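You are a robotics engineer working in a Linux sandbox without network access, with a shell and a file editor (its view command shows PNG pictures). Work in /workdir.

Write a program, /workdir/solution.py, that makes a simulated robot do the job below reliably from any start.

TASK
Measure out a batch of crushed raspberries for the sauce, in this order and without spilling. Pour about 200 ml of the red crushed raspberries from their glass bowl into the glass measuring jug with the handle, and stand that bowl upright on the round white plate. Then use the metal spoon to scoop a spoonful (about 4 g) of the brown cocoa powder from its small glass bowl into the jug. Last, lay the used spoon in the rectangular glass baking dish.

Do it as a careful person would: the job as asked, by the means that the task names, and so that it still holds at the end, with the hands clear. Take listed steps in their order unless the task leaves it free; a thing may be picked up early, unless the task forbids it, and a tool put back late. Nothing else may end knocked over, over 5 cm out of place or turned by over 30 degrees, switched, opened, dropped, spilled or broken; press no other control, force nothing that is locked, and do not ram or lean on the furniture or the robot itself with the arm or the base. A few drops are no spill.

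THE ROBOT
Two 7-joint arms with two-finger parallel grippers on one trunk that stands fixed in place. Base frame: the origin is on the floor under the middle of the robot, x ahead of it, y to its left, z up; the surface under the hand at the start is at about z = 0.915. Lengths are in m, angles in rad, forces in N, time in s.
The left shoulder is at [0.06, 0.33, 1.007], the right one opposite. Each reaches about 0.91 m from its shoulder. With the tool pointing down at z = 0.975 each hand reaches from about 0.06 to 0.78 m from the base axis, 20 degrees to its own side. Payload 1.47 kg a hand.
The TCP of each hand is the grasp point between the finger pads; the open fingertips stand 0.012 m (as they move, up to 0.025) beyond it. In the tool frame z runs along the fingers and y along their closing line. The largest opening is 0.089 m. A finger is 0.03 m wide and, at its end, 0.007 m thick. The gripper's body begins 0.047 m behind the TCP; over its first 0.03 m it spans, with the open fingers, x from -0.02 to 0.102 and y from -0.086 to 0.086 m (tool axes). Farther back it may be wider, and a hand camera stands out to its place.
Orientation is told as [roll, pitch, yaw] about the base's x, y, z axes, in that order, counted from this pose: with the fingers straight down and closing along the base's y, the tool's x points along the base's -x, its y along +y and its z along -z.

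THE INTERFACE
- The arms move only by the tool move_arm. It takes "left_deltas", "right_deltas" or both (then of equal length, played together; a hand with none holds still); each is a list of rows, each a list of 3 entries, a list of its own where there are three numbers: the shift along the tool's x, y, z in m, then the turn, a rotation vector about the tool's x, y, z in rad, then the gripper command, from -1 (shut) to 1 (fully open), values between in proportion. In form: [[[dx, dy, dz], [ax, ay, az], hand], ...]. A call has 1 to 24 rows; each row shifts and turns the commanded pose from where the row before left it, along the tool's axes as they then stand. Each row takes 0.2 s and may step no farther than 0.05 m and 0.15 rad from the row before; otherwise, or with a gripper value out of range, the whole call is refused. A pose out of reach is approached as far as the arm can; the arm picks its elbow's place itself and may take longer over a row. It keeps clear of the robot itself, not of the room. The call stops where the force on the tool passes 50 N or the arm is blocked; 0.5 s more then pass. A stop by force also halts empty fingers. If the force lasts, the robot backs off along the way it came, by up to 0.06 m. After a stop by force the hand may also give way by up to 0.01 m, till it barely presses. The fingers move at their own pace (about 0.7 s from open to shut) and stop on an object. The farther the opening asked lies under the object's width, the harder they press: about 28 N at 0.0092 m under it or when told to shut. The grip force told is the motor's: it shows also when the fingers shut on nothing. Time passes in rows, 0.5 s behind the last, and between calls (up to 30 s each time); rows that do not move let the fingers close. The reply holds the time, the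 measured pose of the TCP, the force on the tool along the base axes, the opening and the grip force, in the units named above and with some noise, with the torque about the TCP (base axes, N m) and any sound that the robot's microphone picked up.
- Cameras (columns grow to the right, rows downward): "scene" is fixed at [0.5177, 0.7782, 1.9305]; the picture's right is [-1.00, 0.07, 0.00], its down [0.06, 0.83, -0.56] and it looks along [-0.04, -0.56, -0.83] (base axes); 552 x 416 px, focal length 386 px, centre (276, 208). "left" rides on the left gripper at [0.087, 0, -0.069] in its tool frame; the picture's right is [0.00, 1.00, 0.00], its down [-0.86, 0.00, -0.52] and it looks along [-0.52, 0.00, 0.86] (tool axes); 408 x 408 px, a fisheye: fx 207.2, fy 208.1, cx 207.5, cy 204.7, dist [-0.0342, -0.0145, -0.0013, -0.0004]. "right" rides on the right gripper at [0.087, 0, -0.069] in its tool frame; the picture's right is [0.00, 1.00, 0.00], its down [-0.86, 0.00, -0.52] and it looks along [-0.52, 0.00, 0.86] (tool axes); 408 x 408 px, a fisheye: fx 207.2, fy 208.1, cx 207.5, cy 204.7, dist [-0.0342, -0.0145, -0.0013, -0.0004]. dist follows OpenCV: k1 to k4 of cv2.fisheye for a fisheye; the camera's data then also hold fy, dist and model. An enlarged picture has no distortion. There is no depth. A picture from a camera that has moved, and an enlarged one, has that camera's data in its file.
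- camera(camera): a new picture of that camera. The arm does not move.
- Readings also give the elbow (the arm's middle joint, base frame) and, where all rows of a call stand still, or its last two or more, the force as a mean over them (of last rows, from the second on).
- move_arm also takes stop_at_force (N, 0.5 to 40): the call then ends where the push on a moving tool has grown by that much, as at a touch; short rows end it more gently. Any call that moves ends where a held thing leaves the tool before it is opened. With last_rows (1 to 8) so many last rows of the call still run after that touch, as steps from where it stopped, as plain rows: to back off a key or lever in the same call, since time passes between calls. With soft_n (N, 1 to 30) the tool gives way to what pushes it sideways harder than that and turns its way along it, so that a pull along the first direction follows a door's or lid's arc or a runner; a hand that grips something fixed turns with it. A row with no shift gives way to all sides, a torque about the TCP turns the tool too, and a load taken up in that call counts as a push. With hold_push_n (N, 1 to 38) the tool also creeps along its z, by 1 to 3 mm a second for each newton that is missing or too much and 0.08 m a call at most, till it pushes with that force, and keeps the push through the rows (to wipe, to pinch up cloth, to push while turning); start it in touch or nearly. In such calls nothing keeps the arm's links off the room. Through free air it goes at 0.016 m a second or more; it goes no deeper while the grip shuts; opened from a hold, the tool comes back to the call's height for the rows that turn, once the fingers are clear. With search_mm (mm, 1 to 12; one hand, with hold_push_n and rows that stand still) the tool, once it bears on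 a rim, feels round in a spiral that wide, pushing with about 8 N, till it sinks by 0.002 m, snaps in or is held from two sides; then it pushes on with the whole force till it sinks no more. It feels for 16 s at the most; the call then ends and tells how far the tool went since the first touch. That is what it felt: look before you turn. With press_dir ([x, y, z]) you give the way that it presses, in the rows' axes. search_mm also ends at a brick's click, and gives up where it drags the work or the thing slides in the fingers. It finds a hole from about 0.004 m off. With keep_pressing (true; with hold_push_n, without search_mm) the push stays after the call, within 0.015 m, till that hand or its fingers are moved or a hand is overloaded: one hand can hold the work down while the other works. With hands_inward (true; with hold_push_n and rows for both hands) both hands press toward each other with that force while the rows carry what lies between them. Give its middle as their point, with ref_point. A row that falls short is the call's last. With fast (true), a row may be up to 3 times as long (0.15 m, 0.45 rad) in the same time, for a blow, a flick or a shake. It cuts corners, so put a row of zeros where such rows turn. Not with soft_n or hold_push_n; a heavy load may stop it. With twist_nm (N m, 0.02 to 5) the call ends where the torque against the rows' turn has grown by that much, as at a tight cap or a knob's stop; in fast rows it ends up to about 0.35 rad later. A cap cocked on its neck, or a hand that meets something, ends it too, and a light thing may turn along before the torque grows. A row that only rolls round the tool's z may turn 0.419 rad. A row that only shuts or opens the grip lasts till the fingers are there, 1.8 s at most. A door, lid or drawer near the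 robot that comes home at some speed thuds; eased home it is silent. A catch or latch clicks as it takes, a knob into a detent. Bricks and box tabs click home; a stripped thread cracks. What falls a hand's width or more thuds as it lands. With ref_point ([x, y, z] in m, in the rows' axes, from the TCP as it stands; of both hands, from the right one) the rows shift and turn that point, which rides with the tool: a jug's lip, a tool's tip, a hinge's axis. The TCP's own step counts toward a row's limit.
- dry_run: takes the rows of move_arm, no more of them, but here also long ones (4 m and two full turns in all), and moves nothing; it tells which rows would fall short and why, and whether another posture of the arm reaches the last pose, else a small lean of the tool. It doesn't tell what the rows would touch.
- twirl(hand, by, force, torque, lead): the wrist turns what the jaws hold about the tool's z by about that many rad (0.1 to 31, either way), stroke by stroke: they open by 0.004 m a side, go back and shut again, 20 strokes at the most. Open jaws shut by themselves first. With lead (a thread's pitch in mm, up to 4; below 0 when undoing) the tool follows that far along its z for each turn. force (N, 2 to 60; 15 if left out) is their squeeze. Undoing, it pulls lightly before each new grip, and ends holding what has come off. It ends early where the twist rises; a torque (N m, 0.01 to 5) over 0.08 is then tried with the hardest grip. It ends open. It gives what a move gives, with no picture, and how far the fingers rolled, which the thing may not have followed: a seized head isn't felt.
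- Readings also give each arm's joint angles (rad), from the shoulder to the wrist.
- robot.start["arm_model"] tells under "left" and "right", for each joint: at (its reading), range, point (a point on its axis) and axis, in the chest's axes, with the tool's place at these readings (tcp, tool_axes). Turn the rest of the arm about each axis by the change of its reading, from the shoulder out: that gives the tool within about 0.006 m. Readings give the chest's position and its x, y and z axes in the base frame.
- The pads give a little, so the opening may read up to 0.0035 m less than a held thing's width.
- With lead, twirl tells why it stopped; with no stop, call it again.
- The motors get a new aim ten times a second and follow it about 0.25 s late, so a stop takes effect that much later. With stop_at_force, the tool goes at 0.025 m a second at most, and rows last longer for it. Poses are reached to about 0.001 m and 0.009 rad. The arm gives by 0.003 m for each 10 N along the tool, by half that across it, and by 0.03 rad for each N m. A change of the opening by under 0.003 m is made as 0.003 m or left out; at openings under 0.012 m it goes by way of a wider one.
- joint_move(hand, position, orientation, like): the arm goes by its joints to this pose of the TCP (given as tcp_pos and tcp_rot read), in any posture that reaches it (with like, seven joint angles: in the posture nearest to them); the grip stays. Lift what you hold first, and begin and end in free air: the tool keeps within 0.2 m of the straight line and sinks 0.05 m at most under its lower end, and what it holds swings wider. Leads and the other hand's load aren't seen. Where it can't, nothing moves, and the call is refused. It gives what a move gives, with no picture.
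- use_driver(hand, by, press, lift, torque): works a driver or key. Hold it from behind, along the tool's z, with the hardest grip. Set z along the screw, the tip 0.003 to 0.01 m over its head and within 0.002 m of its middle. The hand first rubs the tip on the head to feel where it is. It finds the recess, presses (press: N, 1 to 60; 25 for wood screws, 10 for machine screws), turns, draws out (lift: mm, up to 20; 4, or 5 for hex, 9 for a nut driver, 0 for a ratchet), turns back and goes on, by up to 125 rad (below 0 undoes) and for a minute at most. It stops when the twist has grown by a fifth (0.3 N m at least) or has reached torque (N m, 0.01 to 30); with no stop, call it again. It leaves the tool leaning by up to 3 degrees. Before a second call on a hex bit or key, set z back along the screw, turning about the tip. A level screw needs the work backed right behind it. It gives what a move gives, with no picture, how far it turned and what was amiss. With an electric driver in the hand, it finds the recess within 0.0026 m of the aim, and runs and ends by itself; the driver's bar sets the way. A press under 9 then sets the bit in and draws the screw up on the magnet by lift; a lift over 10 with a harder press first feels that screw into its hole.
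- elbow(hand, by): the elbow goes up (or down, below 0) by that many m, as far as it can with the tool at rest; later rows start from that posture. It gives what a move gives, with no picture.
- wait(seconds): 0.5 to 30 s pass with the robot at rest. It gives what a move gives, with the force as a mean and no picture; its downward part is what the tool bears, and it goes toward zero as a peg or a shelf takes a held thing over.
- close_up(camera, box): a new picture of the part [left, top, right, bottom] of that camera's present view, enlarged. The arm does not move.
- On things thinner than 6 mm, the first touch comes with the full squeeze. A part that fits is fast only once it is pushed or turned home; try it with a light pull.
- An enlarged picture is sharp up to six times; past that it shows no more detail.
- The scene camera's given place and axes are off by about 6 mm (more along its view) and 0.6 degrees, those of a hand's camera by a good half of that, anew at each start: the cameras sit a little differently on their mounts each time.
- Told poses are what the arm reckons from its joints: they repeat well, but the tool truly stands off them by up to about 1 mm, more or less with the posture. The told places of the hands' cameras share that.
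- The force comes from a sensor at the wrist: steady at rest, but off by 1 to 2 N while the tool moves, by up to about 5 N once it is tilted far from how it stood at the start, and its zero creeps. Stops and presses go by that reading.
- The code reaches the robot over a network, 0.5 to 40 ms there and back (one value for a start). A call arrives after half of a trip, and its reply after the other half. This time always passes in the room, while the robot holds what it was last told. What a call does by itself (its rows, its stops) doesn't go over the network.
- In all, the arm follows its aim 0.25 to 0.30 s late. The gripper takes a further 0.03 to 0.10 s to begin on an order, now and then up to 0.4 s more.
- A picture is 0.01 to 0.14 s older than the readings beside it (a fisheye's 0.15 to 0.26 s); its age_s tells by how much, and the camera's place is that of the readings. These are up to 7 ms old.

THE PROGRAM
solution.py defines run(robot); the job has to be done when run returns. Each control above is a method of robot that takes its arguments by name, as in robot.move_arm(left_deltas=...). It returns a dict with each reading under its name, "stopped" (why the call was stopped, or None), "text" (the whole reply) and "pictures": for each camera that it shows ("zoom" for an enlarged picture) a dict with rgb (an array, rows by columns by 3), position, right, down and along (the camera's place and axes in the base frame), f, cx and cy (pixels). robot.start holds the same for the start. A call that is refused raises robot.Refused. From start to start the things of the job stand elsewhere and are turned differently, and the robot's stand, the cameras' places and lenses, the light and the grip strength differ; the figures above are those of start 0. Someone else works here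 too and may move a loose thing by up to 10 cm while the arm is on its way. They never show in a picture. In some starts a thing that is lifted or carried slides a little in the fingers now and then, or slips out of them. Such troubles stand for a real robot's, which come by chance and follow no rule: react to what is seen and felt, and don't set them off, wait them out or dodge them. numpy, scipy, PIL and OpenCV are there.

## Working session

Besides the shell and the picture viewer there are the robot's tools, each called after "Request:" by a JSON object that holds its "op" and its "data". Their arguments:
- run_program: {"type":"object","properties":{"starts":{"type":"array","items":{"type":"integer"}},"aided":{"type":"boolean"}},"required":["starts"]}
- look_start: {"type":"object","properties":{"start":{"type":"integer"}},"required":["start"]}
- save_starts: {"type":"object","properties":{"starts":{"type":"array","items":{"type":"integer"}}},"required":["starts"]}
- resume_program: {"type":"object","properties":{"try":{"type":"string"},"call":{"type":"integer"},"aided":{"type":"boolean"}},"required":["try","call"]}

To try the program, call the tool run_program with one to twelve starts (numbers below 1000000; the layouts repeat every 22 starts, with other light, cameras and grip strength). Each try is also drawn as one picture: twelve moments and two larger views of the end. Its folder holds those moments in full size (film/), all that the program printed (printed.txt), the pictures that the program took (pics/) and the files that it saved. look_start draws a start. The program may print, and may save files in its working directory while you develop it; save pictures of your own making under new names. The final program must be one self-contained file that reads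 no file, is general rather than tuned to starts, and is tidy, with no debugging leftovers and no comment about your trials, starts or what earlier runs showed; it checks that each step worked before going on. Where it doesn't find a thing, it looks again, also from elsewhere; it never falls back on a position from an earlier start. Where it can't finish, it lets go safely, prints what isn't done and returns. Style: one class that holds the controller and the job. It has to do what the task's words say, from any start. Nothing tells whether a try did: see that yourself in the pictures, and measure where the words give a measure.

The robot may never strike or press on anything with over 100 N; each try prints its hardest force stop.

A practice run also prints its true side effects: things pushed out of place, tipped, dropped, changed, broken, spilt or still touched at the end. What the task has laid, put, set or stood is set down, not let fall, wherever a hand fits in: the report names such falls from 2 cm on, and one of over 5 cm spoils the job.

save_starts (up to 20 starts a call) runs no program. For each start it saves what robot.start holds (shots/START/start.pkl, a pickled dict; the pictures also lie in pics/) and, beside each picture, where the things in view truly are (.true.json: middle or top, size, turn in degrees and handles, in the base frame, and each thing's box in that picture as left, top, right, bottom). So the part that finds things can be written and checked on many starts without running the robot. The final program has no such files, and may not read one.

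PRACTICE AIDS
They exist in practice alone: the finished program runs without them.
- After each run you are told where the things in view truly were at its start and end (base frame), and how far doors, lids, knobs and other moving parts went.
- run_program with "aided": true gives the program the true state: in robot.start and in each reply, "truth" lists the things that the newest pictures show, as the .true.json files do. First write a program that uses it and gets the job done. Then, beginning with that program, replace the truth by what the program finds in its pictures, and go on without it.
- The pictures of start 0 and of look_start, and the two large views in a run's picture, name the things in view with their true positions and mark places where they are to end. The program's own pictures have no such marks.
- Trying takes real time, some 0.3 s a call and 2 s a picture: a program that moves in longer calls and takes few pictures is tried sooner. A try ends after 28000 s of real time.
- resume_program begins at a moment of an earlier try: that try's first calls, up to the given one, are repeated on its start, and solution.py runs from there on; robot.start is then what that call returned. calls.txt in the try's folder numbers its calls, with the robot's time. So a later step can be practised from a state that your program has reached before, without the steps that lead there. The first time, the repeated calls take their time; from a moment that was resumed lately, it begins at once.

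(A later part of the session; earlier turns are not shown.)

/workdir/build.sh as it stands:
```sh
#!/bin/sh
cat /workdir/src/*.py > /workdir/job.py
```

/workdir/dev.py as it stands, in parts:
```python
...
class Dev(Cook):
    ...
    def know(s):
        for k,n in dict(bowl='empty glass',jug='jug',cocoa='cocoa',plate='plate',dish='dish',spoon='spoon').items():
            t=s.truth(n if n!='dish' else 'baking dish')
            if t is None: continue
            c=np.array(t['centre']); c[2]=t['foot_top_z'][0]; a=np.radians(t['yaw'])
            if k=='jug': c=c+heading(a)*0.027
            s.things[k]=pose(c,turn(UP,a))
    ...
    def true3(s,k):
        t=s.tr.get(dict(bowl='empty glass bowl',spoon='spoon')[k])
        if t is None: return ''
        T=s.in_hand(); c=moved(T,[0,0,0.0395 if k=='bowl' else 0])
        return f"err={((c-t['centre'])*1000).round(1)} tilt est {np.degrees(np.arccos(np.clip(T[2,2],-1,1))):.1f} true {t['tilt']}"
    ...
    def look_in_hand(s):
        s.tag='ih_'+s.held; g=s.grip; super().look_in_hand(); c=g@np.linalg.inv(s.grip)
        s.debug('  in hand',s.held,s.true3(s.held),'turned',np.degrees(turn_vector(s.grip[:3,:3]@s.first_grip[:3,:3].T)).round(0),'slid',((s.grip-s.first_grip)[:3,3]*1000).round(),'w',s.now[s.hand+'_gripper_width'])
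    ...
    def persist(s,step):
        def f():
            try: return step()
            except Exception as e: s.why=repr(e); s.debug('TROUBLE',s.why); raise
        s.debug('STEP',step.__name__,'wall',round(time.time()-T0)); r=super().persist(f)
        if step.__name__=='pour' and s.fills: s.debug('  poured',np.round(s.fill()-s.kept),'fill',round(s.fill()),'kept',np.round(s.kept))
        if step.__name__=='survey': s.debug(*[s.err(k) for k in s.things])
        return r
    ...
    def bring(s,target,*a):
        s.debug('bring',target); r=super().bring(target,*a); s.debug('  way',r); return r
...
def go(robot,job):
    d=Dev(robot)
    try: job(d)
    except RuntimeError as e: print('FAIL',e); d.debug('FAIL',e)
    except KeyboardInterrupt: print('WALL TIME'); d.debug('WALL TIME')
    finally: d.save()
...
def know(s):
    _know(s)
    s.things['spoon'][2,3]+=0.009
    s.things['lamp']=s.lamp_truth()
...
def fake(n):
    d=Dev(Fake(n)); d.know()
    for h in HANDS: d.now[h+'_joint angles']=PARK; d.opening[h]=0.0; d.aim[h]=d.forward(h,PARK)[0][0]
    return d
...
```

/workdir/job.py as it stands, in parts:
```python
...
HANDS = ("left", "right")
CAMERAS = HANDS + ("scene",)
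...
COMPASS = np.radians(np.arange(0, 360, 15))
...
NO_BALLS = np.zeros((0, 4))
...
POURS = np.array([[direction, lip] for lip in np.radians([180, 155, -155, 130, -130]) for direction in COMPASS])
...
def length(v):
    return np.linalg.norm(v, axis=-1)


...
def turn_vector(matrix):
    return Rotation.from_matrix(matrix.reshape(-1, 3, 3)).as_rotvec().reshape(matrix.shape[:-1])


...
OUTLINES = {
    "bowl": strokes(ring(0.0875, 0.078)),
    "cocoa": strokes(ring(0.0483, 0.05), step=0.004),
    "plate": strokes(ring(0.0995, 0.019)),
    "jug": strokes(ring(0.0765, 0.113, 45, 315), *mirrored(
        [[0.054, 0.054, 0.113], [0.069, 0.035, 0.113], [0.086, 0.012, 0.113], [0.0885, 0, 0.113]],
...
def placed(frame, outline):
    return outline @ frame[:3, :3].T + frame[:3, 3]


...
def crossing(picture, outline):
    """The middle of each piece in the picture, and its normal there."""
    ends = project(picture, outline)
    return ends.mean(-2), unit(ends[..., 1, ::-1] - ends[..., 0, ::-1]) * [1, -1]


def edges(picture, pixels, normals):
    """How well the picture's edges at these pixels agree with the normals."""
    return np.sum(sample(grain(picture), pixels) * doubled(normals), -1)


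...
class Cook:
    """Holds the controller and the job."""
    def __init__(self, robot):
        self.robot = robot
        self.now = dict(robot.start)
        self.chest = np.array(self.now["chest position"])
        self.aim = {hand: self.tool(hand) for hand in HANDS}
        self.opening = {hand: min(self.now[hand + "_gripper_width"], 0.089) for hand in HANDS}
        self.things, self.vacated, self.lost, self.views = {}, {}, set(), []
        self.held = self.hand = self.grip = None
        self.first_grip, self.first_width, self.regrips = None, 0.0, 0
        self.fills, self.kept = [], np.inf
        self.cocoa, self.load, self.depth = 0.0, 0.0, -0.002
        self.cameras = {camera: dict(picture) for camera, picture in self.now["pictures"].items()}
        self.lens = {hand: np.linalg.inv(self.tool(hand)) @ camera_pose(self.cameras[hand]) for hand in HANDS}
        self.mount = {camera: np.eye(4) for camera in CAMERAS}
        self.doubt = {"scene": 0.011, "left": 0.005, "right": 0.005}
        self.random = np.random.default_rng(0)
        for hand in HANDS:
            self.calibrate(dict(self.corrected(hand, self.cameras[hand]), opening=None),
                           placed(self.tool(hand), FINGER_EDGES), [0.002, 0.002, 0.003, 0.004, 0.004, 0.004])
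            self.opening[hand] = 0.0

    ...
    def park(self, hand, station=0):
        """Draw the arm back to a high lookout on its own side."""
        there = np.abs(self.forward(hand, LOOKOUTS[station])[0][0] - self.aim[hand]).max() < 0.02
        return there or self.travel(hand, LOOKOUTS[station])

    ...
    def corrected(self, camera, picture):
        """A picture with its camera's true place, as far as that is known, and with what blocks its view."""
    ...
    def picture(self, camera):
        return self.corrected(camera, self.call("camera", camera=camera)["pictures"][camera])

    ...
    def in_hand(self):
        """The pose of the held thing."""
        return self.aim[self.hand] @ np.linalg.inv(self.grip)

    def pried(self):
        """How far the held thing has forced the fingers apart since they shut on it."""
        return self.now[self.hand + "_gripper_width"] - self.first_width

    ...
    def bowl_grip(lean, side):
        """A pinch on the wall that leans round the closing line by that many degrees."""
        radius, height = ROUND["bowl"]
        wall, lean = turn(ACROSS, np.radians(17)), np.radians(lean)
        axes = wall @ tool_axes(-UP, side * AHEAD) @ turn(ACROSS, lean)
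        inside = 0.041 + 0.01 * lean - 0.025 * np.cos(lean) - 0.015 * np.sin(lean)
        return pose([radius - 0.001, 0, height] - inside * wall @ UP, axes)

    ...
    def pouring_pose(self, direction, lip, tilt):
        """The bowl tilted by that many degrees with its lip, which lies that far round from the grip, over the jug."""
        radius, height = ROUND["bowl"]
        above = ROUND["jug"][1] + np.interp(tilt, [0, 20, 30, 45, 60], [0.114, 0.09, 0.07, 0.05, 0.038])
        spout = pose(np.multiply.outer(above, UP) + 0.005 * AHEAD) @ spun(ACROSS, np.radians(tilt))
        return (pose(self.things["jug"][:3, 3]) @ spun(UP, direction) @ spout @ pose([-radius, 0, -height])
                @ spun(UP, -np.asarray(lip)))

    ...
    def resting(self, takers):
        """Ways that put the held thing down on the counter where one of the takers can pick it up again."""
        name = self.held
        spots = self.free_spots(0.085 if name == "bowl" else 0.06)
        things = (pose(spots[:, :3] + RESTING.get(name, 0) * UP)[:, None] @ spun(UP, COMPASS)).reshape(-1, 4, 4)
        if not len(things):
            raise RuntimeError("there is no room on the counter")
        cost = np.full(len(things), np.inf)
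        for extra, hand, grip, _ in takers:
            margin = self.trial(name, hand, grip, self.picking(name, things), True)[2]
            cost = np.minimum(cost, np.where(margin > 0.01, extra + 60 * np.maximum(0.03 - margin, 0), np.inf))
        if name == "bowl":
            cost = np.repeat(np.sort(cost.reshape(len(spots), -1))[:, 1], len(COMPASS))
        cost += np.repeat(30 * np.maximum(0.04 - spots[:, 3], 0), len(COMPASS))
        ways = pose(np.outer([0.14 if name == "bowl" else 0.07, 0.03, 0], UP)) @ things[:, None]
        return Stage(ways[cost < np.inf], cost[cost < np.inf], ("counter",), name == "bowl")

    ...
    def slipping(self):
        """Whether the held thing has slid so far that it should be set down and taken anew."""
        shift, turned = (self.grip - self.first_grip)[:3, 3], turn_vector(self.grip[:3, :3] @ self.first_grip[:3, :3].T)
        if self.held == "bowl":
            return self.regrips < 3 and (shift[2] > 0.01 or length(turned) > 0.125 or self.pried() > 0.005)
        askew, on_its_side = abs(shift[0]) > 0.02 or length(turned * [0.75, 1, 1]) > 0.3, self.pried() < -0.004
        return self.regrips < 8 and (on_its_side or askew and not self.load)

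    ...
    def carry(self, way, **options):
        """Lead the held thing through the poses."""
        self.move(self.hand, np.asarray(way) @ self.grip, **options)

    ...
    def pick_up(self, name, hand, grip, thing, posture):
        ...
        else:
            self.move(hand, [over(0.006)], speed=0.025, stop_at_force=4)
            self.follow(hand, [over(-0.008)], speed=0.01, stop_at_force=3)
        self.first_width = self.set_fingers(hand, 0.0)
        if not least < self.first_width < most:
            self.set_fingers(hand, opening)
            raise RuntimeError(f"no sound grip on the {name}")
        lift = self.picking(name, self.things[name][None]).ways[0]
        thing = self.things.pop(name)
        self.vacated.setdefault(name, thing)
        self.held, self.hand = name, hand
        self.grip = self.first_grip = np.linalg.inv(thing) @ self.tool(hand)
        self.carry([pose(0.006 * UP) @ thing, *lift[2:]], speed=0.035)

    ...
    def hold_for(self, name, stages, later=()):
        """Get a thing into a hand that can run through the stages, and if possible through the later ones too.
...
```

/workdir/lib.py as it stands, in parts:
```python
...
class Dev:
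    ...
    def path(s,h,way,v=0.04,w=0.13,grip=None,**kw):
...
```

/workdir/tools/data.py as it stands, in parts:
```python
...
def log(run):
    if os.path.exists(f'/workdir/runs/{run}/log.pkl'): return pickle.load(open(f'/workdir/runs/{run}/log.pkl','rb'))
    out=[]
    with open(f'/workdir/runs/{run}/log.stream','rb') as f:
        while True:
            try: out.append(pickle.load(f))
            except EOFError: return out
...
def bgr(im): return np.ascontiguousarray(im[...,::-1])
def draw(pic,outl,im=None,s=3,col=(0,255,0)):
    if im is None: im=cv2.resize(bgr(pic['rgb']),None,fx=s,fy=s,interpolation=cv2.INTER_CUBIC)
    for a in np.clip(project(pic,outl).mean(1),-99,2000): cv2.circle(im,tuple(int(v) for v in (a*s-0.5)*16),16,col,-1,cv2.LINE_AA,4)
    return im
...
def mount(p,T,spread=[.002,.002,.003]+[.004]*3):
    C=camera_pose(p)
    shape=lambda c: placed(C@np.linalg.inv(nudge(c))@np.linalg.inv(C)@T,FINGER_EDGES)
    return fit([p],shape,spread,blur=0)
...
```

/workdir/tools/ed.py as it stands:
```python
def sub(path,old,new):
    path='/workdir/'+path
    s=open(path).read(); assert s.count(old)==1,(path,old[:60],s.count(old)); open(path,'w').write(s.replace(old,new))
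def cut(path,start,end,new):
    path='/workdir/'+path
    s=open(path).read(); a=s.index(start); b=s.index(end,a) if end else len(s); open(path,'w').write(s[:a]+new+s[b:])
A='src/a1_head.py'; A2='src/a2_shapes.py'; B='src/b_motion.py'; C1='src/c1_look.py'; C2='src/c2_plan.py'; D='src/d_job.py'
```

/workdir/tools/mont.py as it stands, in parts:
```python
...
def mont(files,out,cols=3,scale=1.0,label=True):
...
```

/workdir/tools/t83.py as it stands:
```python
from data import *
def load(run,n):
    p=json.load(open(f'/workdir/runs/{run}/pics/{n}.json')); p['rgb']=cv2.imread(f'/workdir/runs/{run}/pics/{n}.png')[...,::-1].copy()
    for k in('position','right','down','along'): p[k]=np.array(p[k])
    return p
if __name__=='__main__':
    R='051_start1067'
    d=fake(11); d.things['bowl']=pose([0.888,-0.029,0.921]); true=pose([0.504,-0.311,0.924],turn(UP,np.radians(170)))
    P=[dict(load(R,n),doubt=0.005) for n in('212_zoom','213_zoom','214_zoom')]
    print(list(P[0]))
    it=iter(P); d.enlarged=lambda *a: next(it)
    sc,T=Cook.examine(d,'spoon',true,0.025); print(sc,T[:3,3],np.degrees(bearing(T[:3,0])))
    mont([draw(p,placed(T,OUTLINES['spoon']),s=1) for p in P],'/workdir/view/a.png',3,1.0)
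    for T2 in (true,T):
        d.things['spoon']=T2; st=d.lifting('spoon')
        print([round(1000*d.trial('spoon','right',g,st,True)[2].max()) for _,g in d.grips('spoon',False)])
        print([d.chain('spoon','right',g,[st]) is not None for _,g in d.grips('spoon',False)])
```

View /workdir/runs/059_start1114/film.png

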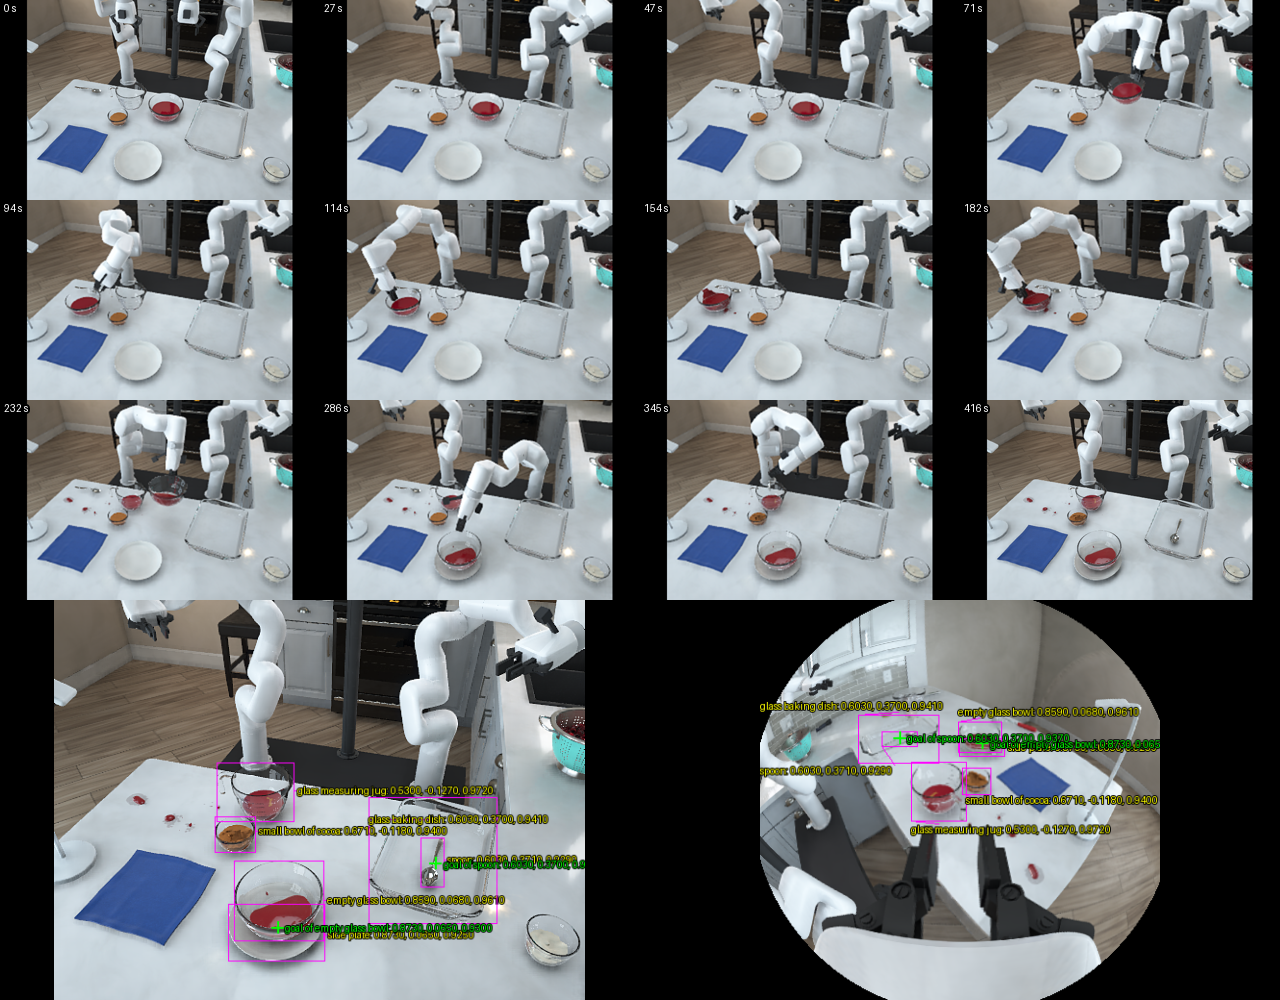

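View /workdir/runs/059_start1120/film.png

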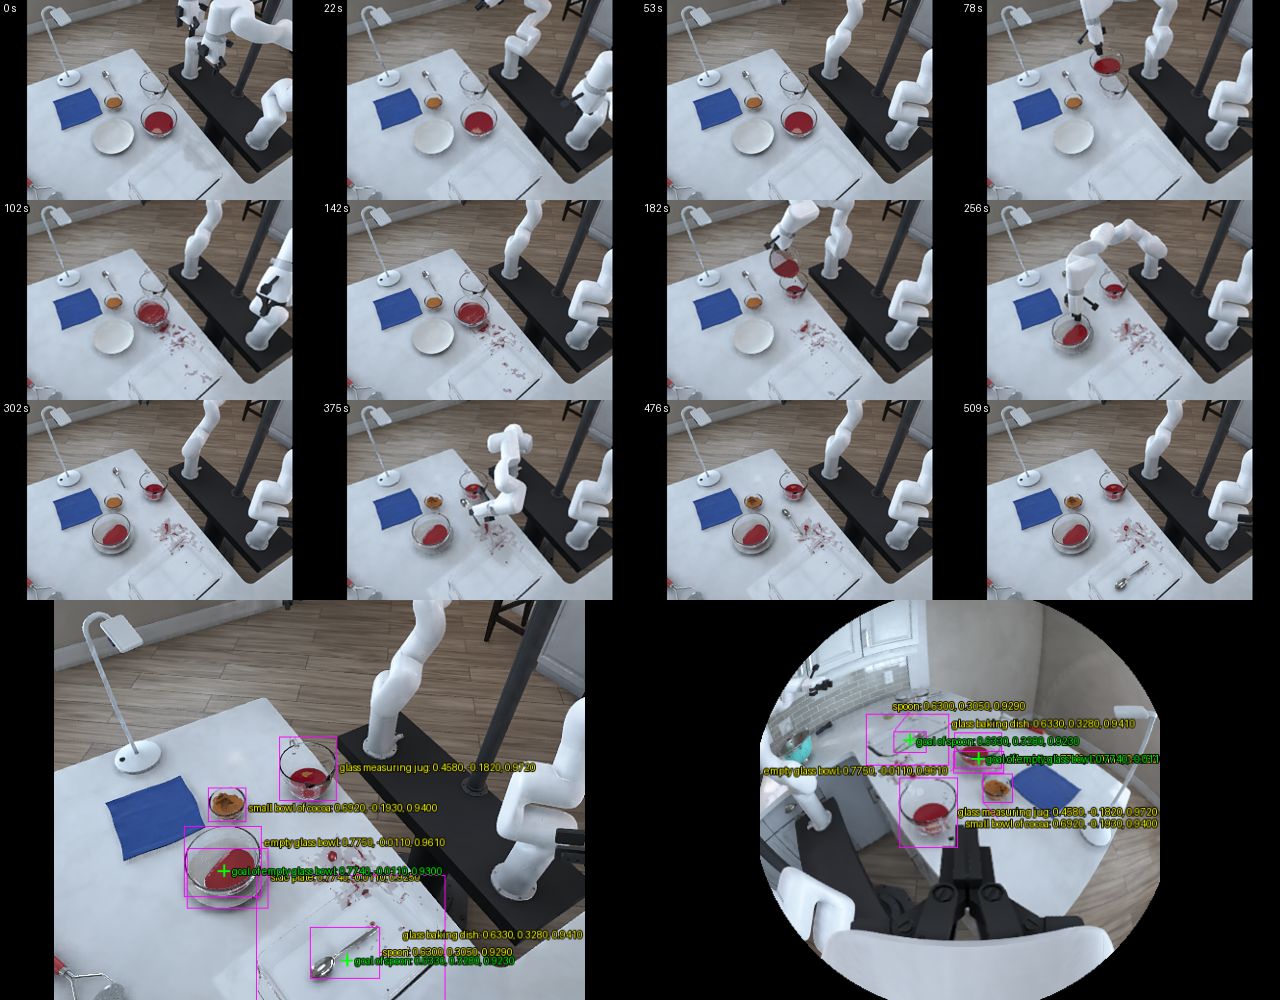

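```bash
cd /workdir/tools; cat > p73.py <<'E'
from ed import *
sub(D,'''        """Whether the held thing has slid so far that it should be set down and taken anew."""
''','''        """Whether the held thing has slid so far that it should be set down and taken anew.

        Once the bowl is under way, carrying it back is a greater risk than going on.
        """
''')
sub(D,'''            return self.regrips < 3 and (shift[2] > 0.01 or length(turned) > 0.125 or self.pried() > 0.005)
''','''            under_way = length((self.in_hand() - self.taken_from)[:2, 3]) > 0.07
            return self.regrips < 3 and not under_way and (shift[2] > 0.01 or length(turned) > 0.125 or self.pried() > 0.005)
''')
sub(D,'''        thing = self.things.pop(name)
''','''        thing = self.taken_from = self.things.pop(name)
''')
sub(B,"self.held = self.hand = self.grip = None","self.held = self.hand = self.grip = self.taken_from = None")
sub(C2,'''            cost = np.repeat(np.sort(cost.reshape(len(spots), -1))[:, 1], len(COMPASS))
''','''            carrying = 20 * self.slipping() * length(spots[:, :2] - self.in_hand()[:2, 3])
            cost = np.repeat(np.sort(cost.reshape(len(spots), -1))[:, 1] + carrying, len(COMPASS))
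''')
sub(C2,"inside = 0.041 + 0.01 * lean - 0.025","inside = max(0.046, 0.041 + 0.01 * lean) - 0.025")
E
python p73.py; cd ..; ./build.sh; sed -n 120,160p dev.py; cat > solution.py <<'E'
import sys; sys.path.insert(0,'/workdir')
from dev import *
def run(robot): go(robot,job)
def job(d):
    d.WALL=420
    d.know()
    for h in HANDS: d.park(h)
    d.views+=[d.picture(c) for c in CAMERAS]
    d.know(); d.doubt['scene']=0.004
    d.look_round=lambda: None
    def state(tag):
        h=d.hand; n=d.now
        print(tag,n['clock'],h,d.in_hand()[:3,3].round(3),'w',n[h+'_gripper_width'],'gf',n[h+'_gripper_force'],'turned',np.degrees(turn_vector(d.grip[:3,:3]@d.first_grip[:3,:3].T)).round(0),'slid',((d.grip-d.first_grip)[:3,3]*1000).round(),d.true3('bowl'))
    old=d.look_in_hand
    def lih(): old(); state('look')
    d.look_in_hand=lih
    def step():
        try:
            d.hold_for('bowl',[d.pouring],[d.standing]); print('first',d.first_width,'fill',d.fills)
            direction,lip=POURS[d.bring('jug',d.pouring,[d.standing])]
            d.carry(d.pouring_pose(direction,lip,np.array([6,12,18,24.])),speed=0.08,spin=0.3); d.look_in_hand()
        except RuntimeError as e:
            print('TROUBLE',e)
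            if 'slipped' in str(e): return
            raise
    print(d.persist(step))
E
```

```text
        return None

    def eye(s,h,eye,target):
        a=unit(np.array(target)-eye); G=[]
        d0=unit(np.cross(a,np.cross(a,UP+[1e-3,0,0])))
        for r in np.arange(0,6.28,0.3927):
            d=turn(a,r)@d0; R=Rotation.from_matrix(np.c_[np.cross(d,a),d,a]@LENS_AXES.T).as_matrix()
            G.append(pose(np.array(eye)-R@LENS,R))
        i=s.reach(h,np.array(G),0.01*np.cos(np.arange(0,6.28,0.3927)))
        if i is None: print('NO VIEW',h,eye)
        return i
def go(robot,job):
    d=Dev(robot)
    try: job(d)
    except RuntimeError as e: print('FAIL',e); d.debug('FAIL',e)
    except KeyboardInterrupt: print('WALL TIME'); d.debug('WALL TIME')
    finally: d.save()
class Fake:
    Refused=RuntimeError
    def __init__(s,n):
        import json
        s.start=pickle.load(open(f'/workdir/shots/{n}/start.pkl','rb'))
        s.start['truth']=[t for c in ('left','right','scene') for t in json.load(open(f'/workdir/shots/{n}/pics/000_{c}.true.json'))['things']]
def spoon_str(t):
    c=np.array(t['centre']); h=np.array(t['handles'][0]); ft=t['foot_top_z']
    return f"c={c} yaw={t['yaw']} tilt={t['tilt']} pitch~{np.degrees(np.arcsin(np.clip((h[2]+0.001-c[2])/0.0265,-1,1))):.0f} ext={ft[1]-ft[0]:.3f}"
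TIP=np.array([0.095,0,0.003])
def spoon_pose(tip,u,P,roll=0):
    R=turn(UP,bearing(u))@turn([0,1,0],np.radians(P))@turn([1,0,0],np.radians(roll))
    return pose(np.array(tip)-R@TIP,R)
def grab_spoon(d,h,lean=30,back=0.022):
    t=d.truth('spoon'); S=np.array(t['centre']); u=heading(np.radians(t['yaw']))
    lean=np.radians(lean); z=-UP*np.cos(lean)+u*np.sin(lean); R=tool_axes(z,np.cross(-UP,u))
    d.set_fingers(h,0.025)
    G=S-u*back-u*0.025*np.sin(lean); G[2]=0.947
    print('reach',d.reach(h,pose(G+UP*0.06,R)))
    d.follow(h,[pose(G+UP*0.02,R),pose(G,R)],speed=0.08); d.follow(h,[pose(G-UP*0.012,R)],speed=0.01,stop_at_force=3)
    d.set_fingers(h,0); d.say(h,'gripped')
    grip=np.linalg.inv(d.tool(h))@pose(S,turn(UP,bearing(u)))
    d.follow(h,[d.shifted(h,UP*0.12)],speed=0.06); print('lift',spoon_str(d.truth('spoon')))
    return grip
```

Request:
{"op": "run_program", "data": {"starts": [1102,1114,1120,1023,1112,1116], "aided": true}}

```text
start 1102: the program ran to its end; ended at 45 s after 30 calls; force stops 0; side effects: spare bowl is still touched; picture: runs/060_start1102/film.png
truly, at the start (base frame, m): empty glass bowl middle [0.308, 0.099, 0.955], turned 15.0 degrees; glass measuring jug middle [0.38, -0.127, 0.972], turned 90.0 degrees; side plate middle [0.746, 0.011, 0.925], turned 175.0 degrees; spoon middle [0.492, -0.349, 0.924], turned 58.0 degrees; small bowl of cocoa middle [0.532, -0.118, 0.94], turned -100.0 degrees; glass baking dish middle [0.561, 0.39, 0.941], turned 174.0 degrees
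truly, at the end (base frame, m): empty glass bowl middle [0.446, -0.039, 1.112], turned 40.0 degrees; glass measuring jug middle [0.38, -0.127, 0.972], turned 90.0 degrees; side plate middle [0.746, 0.011, 0.925], turned 175.0 degrees; spoon middle [0.492, -0.349, 0.924], turned 58.0 degrees; small bowl of cocoa middle [0.532, -0.118, 0.94], turned -100.0 degrees; glass baking dish middle [0.561, 0.39, 0.941], turned 174.0 degrees; dish cloth middle [0.723, -0.238, 0.918], its own corners [[0.834, -0.352, 0.92], [0.839, -0.135, 0.918], [0.619, -0.128, 0.918], [0.614, -0.346, 0.918]], 100% lying open; rechargeable work lamp middle [0.675, -0.464, 1.146], turned 90.0 degrees
first 0.008 fill [(np.float64(344.3143353550843), 6)]
look 38.6 left [0.303 0.107 1.056] w 0.008 gf 27.6 turned [-1.  0.  0.] slid [ 0. -5. -1.] err=[-1.6  4.6  0.5] tilt est 1.1 true 0
look 42.4 left [ 0.438 -0.042  1.065] w 0.008 gf 27.7 turned [-1. -0. -0.] slid [ 0. -5. -1.] err=[-3.9  3.4  0.6] tilt est 0.4 true 1
look 45.1 left [ 0.455 -0.023  1.076] w 0.0077 gf 27.9 turned [0. 1. 0.] slid [-0. -5. -2.] err=[-3.2  4.8 -0.2] tilt est 24.8 true 24
None

start 1114: the program ran to its end; ended at 139 s after 127 calls; force stops 0; side effects: spare bowl is still touched; picture: runs/060_start1114/film.png
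truly, at the start (base frame, m): empty glass bowl middle [0.55, 0.1, 0.955], turned 90.0 degrees; glass measuring jug middle [0.53, -0.127, 0.972], turned 90.0 degrees; side plate middle [0.873, 0.065, 0.925], turned 106.0 degrees; spoon middle [0.466, -0.412, 0.924], turned 85.0 degrees; small bowl of cocoa middle [0.671, -0.116, 0.94], turned 87.0 degrees; glass baking dish middle [0.603, 0.37, 0.941], turned -7.0 degrees
truly, at the end (base frame, m): empty glass bowl middle [0.298, -0.141, 1.196], turned 76.0 degrees; glass measuring jug middle [0.53, -0.127, 0.972], turned 90.0 degrees; side plate middle [0.873, 0.065, 0.925], turned 106.0 degrees; spoon middle [0.466, -0.412, 0.924], turned 85.0 degrees; small bowl of cocoa middle [0.671, -0.116, 0.94], turned 87.0 degrees; glass baking dish middle [0.603, 0.37, 0.941], turned -7.0 degrees
first 0.0073 fill [(np.float64(341.72560561746866), 6)]
look 34.8 right [0.552 0.103 1.056] w 0.0073 gf 25.4 turned [ 0.  0. -0.] slid [ 0. -1. -1.] err=[0.6 2.6 1.5] tilt est 0.1 true 0
TROUBLE the jug is out of sight
look 41.0 right [ 0.489 -0.029  1.064] w 0.0073 gf 24.9 turned [ 0. -0.  0.] slid [ 1. -2.  0.] err=[ 2.3  0.6 -0.1] tilt est 0.3 true 0
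look 45.4 right [ 0.317 -0.129  1.157] w 0.0073 gf 24.6 turned [-1.  1. -0.] slid [ 2. -0. -3.] err=[4.3 1.  1.7] tilt est 1.3 true 0
first 0.0073 fill [(np.float64(341.72560561746866), 6)]
look 67.3 right [ 0.318 -0.129  1.157] w 0.0073 gf 24.9 turned [-1.  1. -0.] slid [ 3.  1. -3.] err=[ 4.1 -0.1  0.9] tilt est 1.3 true 0
TROUBLE the jug is out of sight
look 76.5 right [ 0.473 -0.045  1.062] w 0.0073 gf 24.8 turned [-0.  0. -0.] slid [ 3. -2.  1.] err=[ 3.8 -1.3 -0.5] tilt est 0.5 true 1
look 82.1 right [ 0.302 -0.142  1.153] w 0.0073 gf 25.2 turned [ 1.  0. -0.] slid [ 4. -1.  2.] err=[ 4.3  0.2 -2.1] tilt est 1.4 true 0
first 0.0073 fill [(np.float64(341.72560561746866), 6)]
look 107.3 right [ 0.302 -0.142  1.153] w 0.0073 gf 24.6 turned [ 1.  0. -0.] slid [ 4. -1.  2.] err=[ 4.6  0.  -2.2] tilt est 1.5 true 0
TROUBLE the jug is out of sight
look 116.6 right [ 0.474 -0.045  1.066] w 0.0073 gf 24.9 turned [-0. -0.  0.] slid [ 5. -2.  2.] err=[ 4.6 -2.3 -1.1] tilt est 1.4 true 1
look 121.1 right [ 0.303 -0.141  1.153] w 0.0073 gf 24.9 turned [1. 0. 0.] slid [ 5. -1.  3.] err=[ 4.7 -1.  -2.4] tilt est 1.4 true 0
WALL TIME

start 1120: the program ran to its end; ended at 84 s after 52 calls; force stops 0; side effects: spare bowl is still touched; picture: runs/060_start1120/film.png
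truly, at the start (base frame, m): empty glass bowl middle [0.55, 0.05, 0.955], turned 90.0 degrees; glass measuring jug middle [0.459, -0.178, 0.972], turned 87.0 degrees; side plate middle [0.774, -0.011, 0.925], turned 174.0 degrees; spoon middle [0.644, -0.384, 0.924], turned -89.0 degrees; small bowl of cocoa middle [0.692, -0.194, 0.94], turned -2.0 degrees; glass baking dish middle [0.633, 0.328, 0.941], turned -172.0 degrees
truly, at the end (base frame, m): empty glass bowl middle [0.483, -0.234, 1.11], turned 91.0 degrees; glass measuring jug middle [0.459, -0.178, 0.972], turned 87.0 degrees; side plate middle [0.774, -0.011, 0.925], turned 174.0 degrees; spoon middle [0.644, -0.384, 0.924], turned -89.0 degrees; small bowl of cocoa middle [0.692, -0.194, 0.94], turned -2.0 degrees; glass baking dish middle [0.633, 0.328, 0.941], turned -172.0 degrees; rechargeable work lamp middle [0.825, -0.513, 1.146], turned 90.0 degrees; dish cloth middle [0.873, -0.288, 0.918], its own corners [[0.984, -0.402, 0.92], [0.989, -0.184, 0.918], [0.769, -0.178, 0.918], [0.764, -0.396, 0.918]], 100% lying open
truly, parts that move: baking drawer slides from 0 (shut) to 390 (open) mm: 0 at the start, 0 to 0 on the way, 0 at the end; bowl drawer slides from 0 (shut) to 390 (open) mm: 0 at the start, 0 to 0 on the way, 0 at the end
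first 0.0045 fill [(np.float64(351.1805589237446), 6)]
look 35.5 right [0.545 0.048 1.041] w 0.0045 gf 26.3 turned [ 1.  2. -0.] slid [ 1.  1. 11.] err=[ 1.9 -4.4  1.7] tilt est 2.5 true 1
TROUBLE the bowl has slid in the fingers
look 36.5 right [0.545 0.049 1.041] w 0.0045 gf 26.2 turned [1. 2. 0.] slid [ 2.  2. 11.] err=[ 1.9 -3.2  1.4] tilt est 2.5 true 1
look 41.9 right [0.549 0.069 1.055] w 0.0045 gf 26.8 turned [2. 1. 0.] slid [ 2.  1. 12.] err=[ 1.  -2.   1.8] tilt est 0.8 true 3
first 0.0045 fill [(np.float64(351.1805589237446), 6)]
look 74.7 right [0.545 0.068 1.057] w 0.0045 gf 26.8 turned [ 3.  1. -0.] slid [ 0. -0. -4.] err=[ 0.5 -2.2  2.7] tilt est 3.4 true 0
look 80.5 right [ 0.483 -0.228  1.064] w 0.0045 gf 26.7 turned [ 1. -0.  0.] slid [ 1.  0. -1.] err=[-2.  -1.2  0.4] tilt est 2.8 true 3
look 84.1 right [ 0.485 -0.249  1.073] w 0.0045 gf 26.8 turned [-0. -1.  0.] slid [2. 1. 3.] err=[-2.8  0.  -0.9] tilt est 22.7 true 24
None

start 1023: the program ran to its end; ended at 42 s after 31 calls; force stops 0; side effects: spare bowl is still touched; picture: runs/060_start1023/film.png
truly, at the start (base frame, m): empty glass bowl middle [0.582, 0.059, 0.955], turned -106.0 degrees; glass measuring jug middle [0.53, -0.177, 0.972], turned 90.0 degrees; side plate middle [0.905, -0.021, 0.925], turned 143.0 degrees; spoon middle [0.591, -0.357, 0.924], turned 173.0 degrees; small bowl of cocoa middle [0.689, -0.204, 0.94], turned -73.0 degrees; glass baking dish middle [0.588, 0.409, 0.941], turned 97.0 degrees
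truly, at the end (base frame, m): empty glass bowl middle [0.485, -0.068, 1.115], turned -139.0 degrees; glass measuring jug middle [0.53, -0.177, 0.972], turned 90.0 degrees; side plate middle [0.905, -0.021, 0.925], turned 143.0 degrees; spoon middle [0.591, -0.357, 0.924], turned 173.0 degrees; small bowl of cocoa middle [0.689, -0.204, 0.94], turned -73.0 degrees; glass baking dish middle [0.588, 0.409, 0.941], turned 97.0 degrees
truly, parts that move: baking drawer slides from 0 (shut) to 390 (open) mm: 0 at the start, 0 to 0 on the way, 0 at the end
first 0.0081 fill [(np.float64(348.6068624437805), 6)]
look 35.7 right [0.58  0.054 1.052] w 0.0081 gf 28.0 turned [-2.  0.  0.] slid [-0. -2.  2.] err=[-0.7 -2.5 -0.3] tilt est 1.9 true 0
look 39.5 right [ 0.487 -0.08   1.066] w 0.0081 gf 28.3 turned [-2.  0. -0.] slid [-1. -5.  2.] err=[-4.3 -3.4 -0.9] tilt est 0.3 true 2
look 42.2 right [ 0.47  -0.048  1.067] w 0.0081 gf 27.8 turned [2. 4. 0.] slid [-0. -7.  8.] err=[ -8.5   2.7 -13.3] tilt est 27.9 true 24
None

start 1112: the program ran to its end; ended at 50 s after 33 calls; force stops 0; side effects: spare bowl is still touched; picture: runs/060_start1112/film.png
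truly, at the start (base frame, m): empty glass bowl middle [0.452, 0.086, 0.955], turned 137.0 degrees; glass measuring jug middle [0.417, -0.16, 0.972], turned 6.0 degrees; side plate middle [0.755, 0.05, 0.925], turned -109.0 degrees; spoon middle [0.552, -0.463, 0.924], turned 75.0 degrees; small bowl of cocoa middle [0.605, -0.216, 0.94], turned 95.0 degrees; glass baking dish middle [0.55, 0.402, 0.941], turned 0.0 degrees
truly, at the end (base frame, m): empty glass bowl middle [0.382, -0.092, 1.111], turned 91.0 degrees; glass measuring jug middle [0.417, -0.16, 0.972], turned 6.0 degrees; side plate middle [0.755, 0.05, 0.925], turned -109.0 degrees; spoon middle [0.552, -0.463, 0.924], turned 75.0 degrees; small bowl of cocoa middle [0.605, -0.216, 0.94], turned 95.0 degrees; glass baking dish middle [0.55, 0.402, 0.941], turned 0.0 degrees
first 0.0064 fill [(np.float64(350.2841704262873), 6)]
look 39.7 right [0.455 0.089 1.055] w 0.0064 gf 27.8 turned [ 1.  0. -0.] slid [ 1.  3. -1.] err=[0.2 1.4 0.9] tilt est 0.9 true 0
look 46.7 right [ 0.385 -0.101  1.065] w 0.0064 gf 27.7 turned [-0.  0. -0.] slid [ 2.  3. -1.] err=[ 1.8 -1.1  0.9] tilt est 1.3 true 1
look 49.5 right [ 0.372 -0.084  1.075] w 0.0064 gf 27.7 turned [-1. -0. -0.] slid [ 3.  1. -1.] err=[ 1.7 -2.6  0.1] tilt est 23.8 true 24
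None

start 1116: the program ran to its end; ended at 44 s after 29 calls; force stops 0; side effects: spare bowl is still touched; picture: runs/060_start1116/film.png
truly, at the start (base frame, m): empty glass bowl middle [0.689, 0.143, 0.955], turned -171.0 degrees; glass measuring jug middle [0.48, -0.204, 0.972], turned 95.0 degrees; side plate middle [0.914, 0.146, 0.925], turned 1.0 degrees; spoon middle [0.544, -0.44, 0.924], turned -88.0 degrees; small bowl of cocoa middle [0.505, 0.016, 0.94], turned 153.0 degrees; glass baking dish middle [0.586, 0.447, 0.941], turned -4.0 degrees
truly, at the end (base frame, m): empty glass bowl middle [0.545, -0.114, 1.111], turned 151.0 degrees; glass measuring jug middle [0.48, -0.204, 0.972], turned 95.0 degrees; side plate middle [0.914, 0.146, 0.925], turned 1.0 degrees; spoon middle [0.544, -0.44, 0.924], turned -88.0 degrees; small bowl of cocoa middle [0.505, 0.016, 0.94], turned 153.0 degrees; glass baking dish middle [0.586, 0.447, 0.941], turned -4.0 degrees; bowl drawer middle [0.594, -0.205, 0.778], slid to 0.0 (shut 0.0, open 0.39); dish cloth middle [0.873, -0.188, 0.918], its own corners [[0.984, -0.302, 0.92], [0.989, -0.085, 0.918], [0.769, -0.078, 0.918], [0.764, -0.296, 0.918]], 100% lying open
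truly, parts that move: bowl drawer slides from 0 (shut) to 390 (open) mm: 0 at the start, 0 to 0 on the way, 0 at the end
first 0.0076 fill [(np.float64(346.786895532301), 6)]
look 35.1 left [0.686 0.138 1.056] w 0.0076 gf 23.4 turned [-1. -0. -0.] slid [1. 0. 0.] err=[-3.  -1.6  1.2] tilt est 0.7 true 0
look 40.8 left [ 0.535 -0.118  1.066] w 0.0076 gf 23.2 turned [-0. -0. -0.] slid [ 1. -2. -1.] err=[-4.7 -0.3  0.6] tilt est 0.4 true 1
look 44.4 left [ 0.554 -0.104  1.074] w 0.0076 gf 23.1 turned [ 0. -1. -0.] slid [ 2. -1.  1.] err=[-3.1 -0.7 -0.9] tilt est 24.0 true 24
None
```

```bash
cd /workdir; cp job.py solution.py; grep -E "jug" runs/060_start1114/debug.txt | head -30; grep -hE "(examine|confirm) jug" runs/060_start1{102,120,023,112,116}/debug.txt; cd tools; cat > t95.py <<'E'
from t83 import *
L=[e for e in log('060_start1114') if e['tag'] in('ex_jug','cf_jug') and e['kind'] in('zoom',e['cam'])][:4]
ims=[draw(e['pic'],placed(e['own']['things']['jug'],OUTLINES['jug']),s=1) for e in L]
ims+=[bgr(load('059_start1114',os.path.basename(f)[:-4])['rgb']) for f in sorted(glob.glob('/workdir/runs/059_start1114/pics/07[0-6]*.png'))[:4]]
print([(e['tag'],e['cam']) for e in L])
mont(ims,'/workdir/view/a.png',4,0.9)
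E
python t95.py
```

```text
[35] bring jug
[38]   confirm jug False jug:[0, 0, 0]y0
[38]   examine jug 0.12 0.61 jug:[-23, -11, 0]y-4 shift 26.0
[40]   examine jug 0.06 0.72 jug:[-22, -11, 0]y-3 shift 0.0
[40] TROUBLE RuntimeError('the jug is out of sight')
[40] RECOVER RuntimeError('the jug is out of sight')
[67]   examine jug 0.035 0.55 jug:[245, 235, 0]y102 shift 8.0
[67]   examine jug 0.035 1.64 jug:[2, -1, 0]y-0 shift 3.0
[67]   examine jug 0.15 1.65 jug:[2, -1, 0]y-1 shift 3.0
[67] bring jug
[74]   confirm jug False jug:[2, -1, 0]y-1
[74]   examine jug 0.12 0.69 jug:[-27, -13, 0]y-5 shift 31.0
[75]   examine jug 0.06 0.79 jug:[-26, -13, 0]y-3 shift 1.0
[75] TROUBLE RuntimeError('the jug is out of sight')
[75] RECOVER RuntimeError('the jug is out of sight')
[107]   examine jug 0.035 0.51 jug:[238, 235, 0]y40 shift 9.0
[107]   examine jug 0.035 1.75 jug:[2, -2, 0]y-0 shift 15.0
[107]   examine jug 0.15 1.82 jug:[2, -2, 0]y-1 shift 1.0
[107] bring jug
[114]   confirm jug False jug:[2, -2, 0]y-1
[114]   examine jug 0.12 0.68 jug:[-26, -13, 0]y-4 shift 31.0
[115]   examine jug 0.06 0.78 jug:[-24, -12, 0]y-4 shift 2.0
[115] TROUBLE RuntimeError('the jug is out of sight')
[115] RECOVER RuntimeError('the jug is out of sight')
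[42]   confirm jug False jug:[0, 0, 0]y0
[42]   examine jug 0.12 1.34 jug:[-2, 1, 0]y-0 shift 2.0
[80]   confirm jug False jug:[0, 0, 0]y0
[80]   examine jug 0.12 1.54 jug:[-3, 4, 0]y1 shift 5.0
[40]   confirm jug False jug:[0, 0, 0]y0
[40]   examine jug 0.12 0.98 jug:[-4, 1, 0]y-3 shift 4.0
[47]   confirm jug False jug:[0, 0, 0]y0
[47]   examine jug 0.12 0.88 jug:[5, 0, 0]y-4 shift 5.0
[41]   confirm jug False jug:[0, 0, 0]y0
[41]   examine jug 0.12 1.34 jug:[-1, -1, 0]y-2 shift 2.0
[('cf_jug', 'right'), ('ex_jug', 'left'), ('ex_jug', 'right'), ('ex_jug', 'scene')]
```

View /workdir/view/a.png

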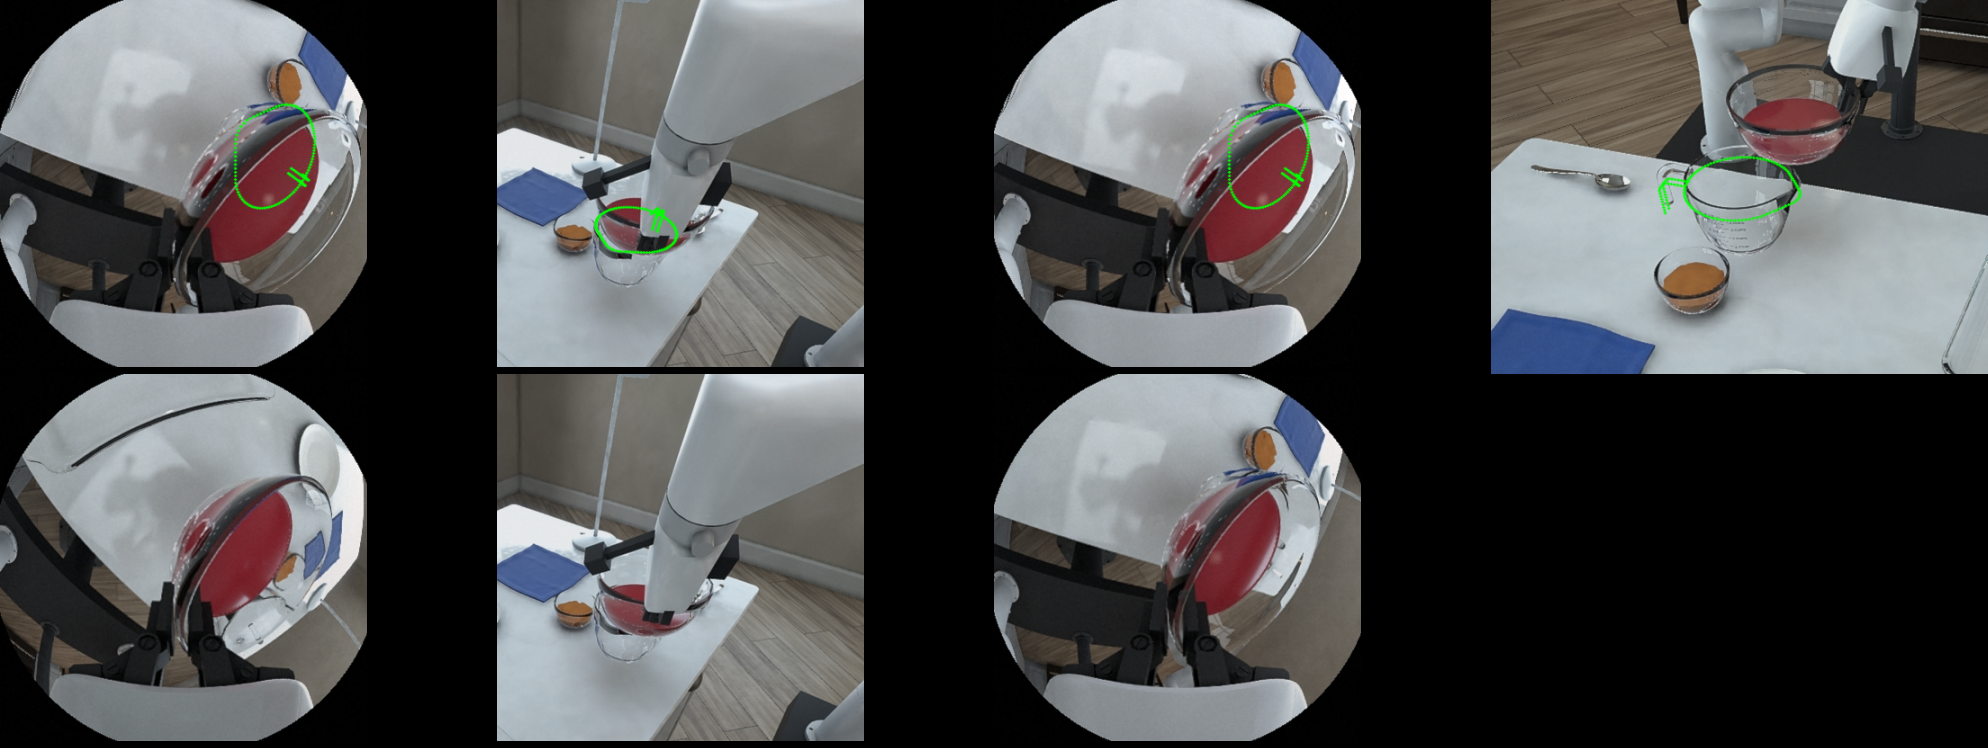

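```bash
cd /workdir/tools; cat > t96.py <<'E'
from t83 import *
ims=[]
for R in ('060_start1023','060_start1120'):
    L=[e for e in log(R) if e['tag']=='ih_bowl' and e['kind']==e['cam']]
    for e in L[-3:]:
        o=e['own']; d=fake(11); d.held='bowl'; d.hand=o['hand']; d.aim=o['aim']; d.grip=o['grip'].copy(); d.first_grip=L[-3]['own']['grip']; d.now.update(e['state']); d.first_width=d.now[d.hand+'_gripper_width']
        d.mount[d.hand]=e['mount']; p=d.corrected(d.hand,dict(e['pic'])); d.picture=lambda c: p
        before=d.in_hand(); Cook.look_in_hand(d); after=d.in_hand()
        im=draw(p,placed(before,OUTLINES['bowl']),s=2); im=draw(p,placed(after,OUTLINES['bowl']),im,s=2,col=(0,255,255))
        ims.append(im[60:760,60:760])
        sc=lambda T: edges(dict(p,load=NO_BALLS),*crossing(p,placed(T,OUTLINES['bowl']))).mean()
        print(R,((after-before)[:3,3]*1000).round(1),np.degrees(turn_vector(after[:3,:3]@before[:3,:3].T)).round(1),round(sc(before),2),round(sc(after),2))
mont(ims,'/workdir/view/a.png',3,0.9)
E
python t96.py
```

```text
060_start1023 [-2.6 -3.5 -2.8] [-1.5  1.2  0. ] 0.31 0.68
060_start1023 [-2.1 -1.1  0.6] [-0.3  0.1 -0. ] 0.46 0.65
060_start1023 [-2.   8.6 -8.7] [ 5.2 -1.8 -1.9] 0.42 0.62
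060_start1120 [-2.4 -2.1  2.3] [-2.2  2.5 -0. ] 0.49 0.6
060_start1120 [ 1.5  3.  -1. ] [ 2.1 -1.9 -0. ] 0.48 0.66
060_start1120 [-0.2  1.6 -2.7] [ 1.4 -0.4  0.3] 0.58 0.68
```

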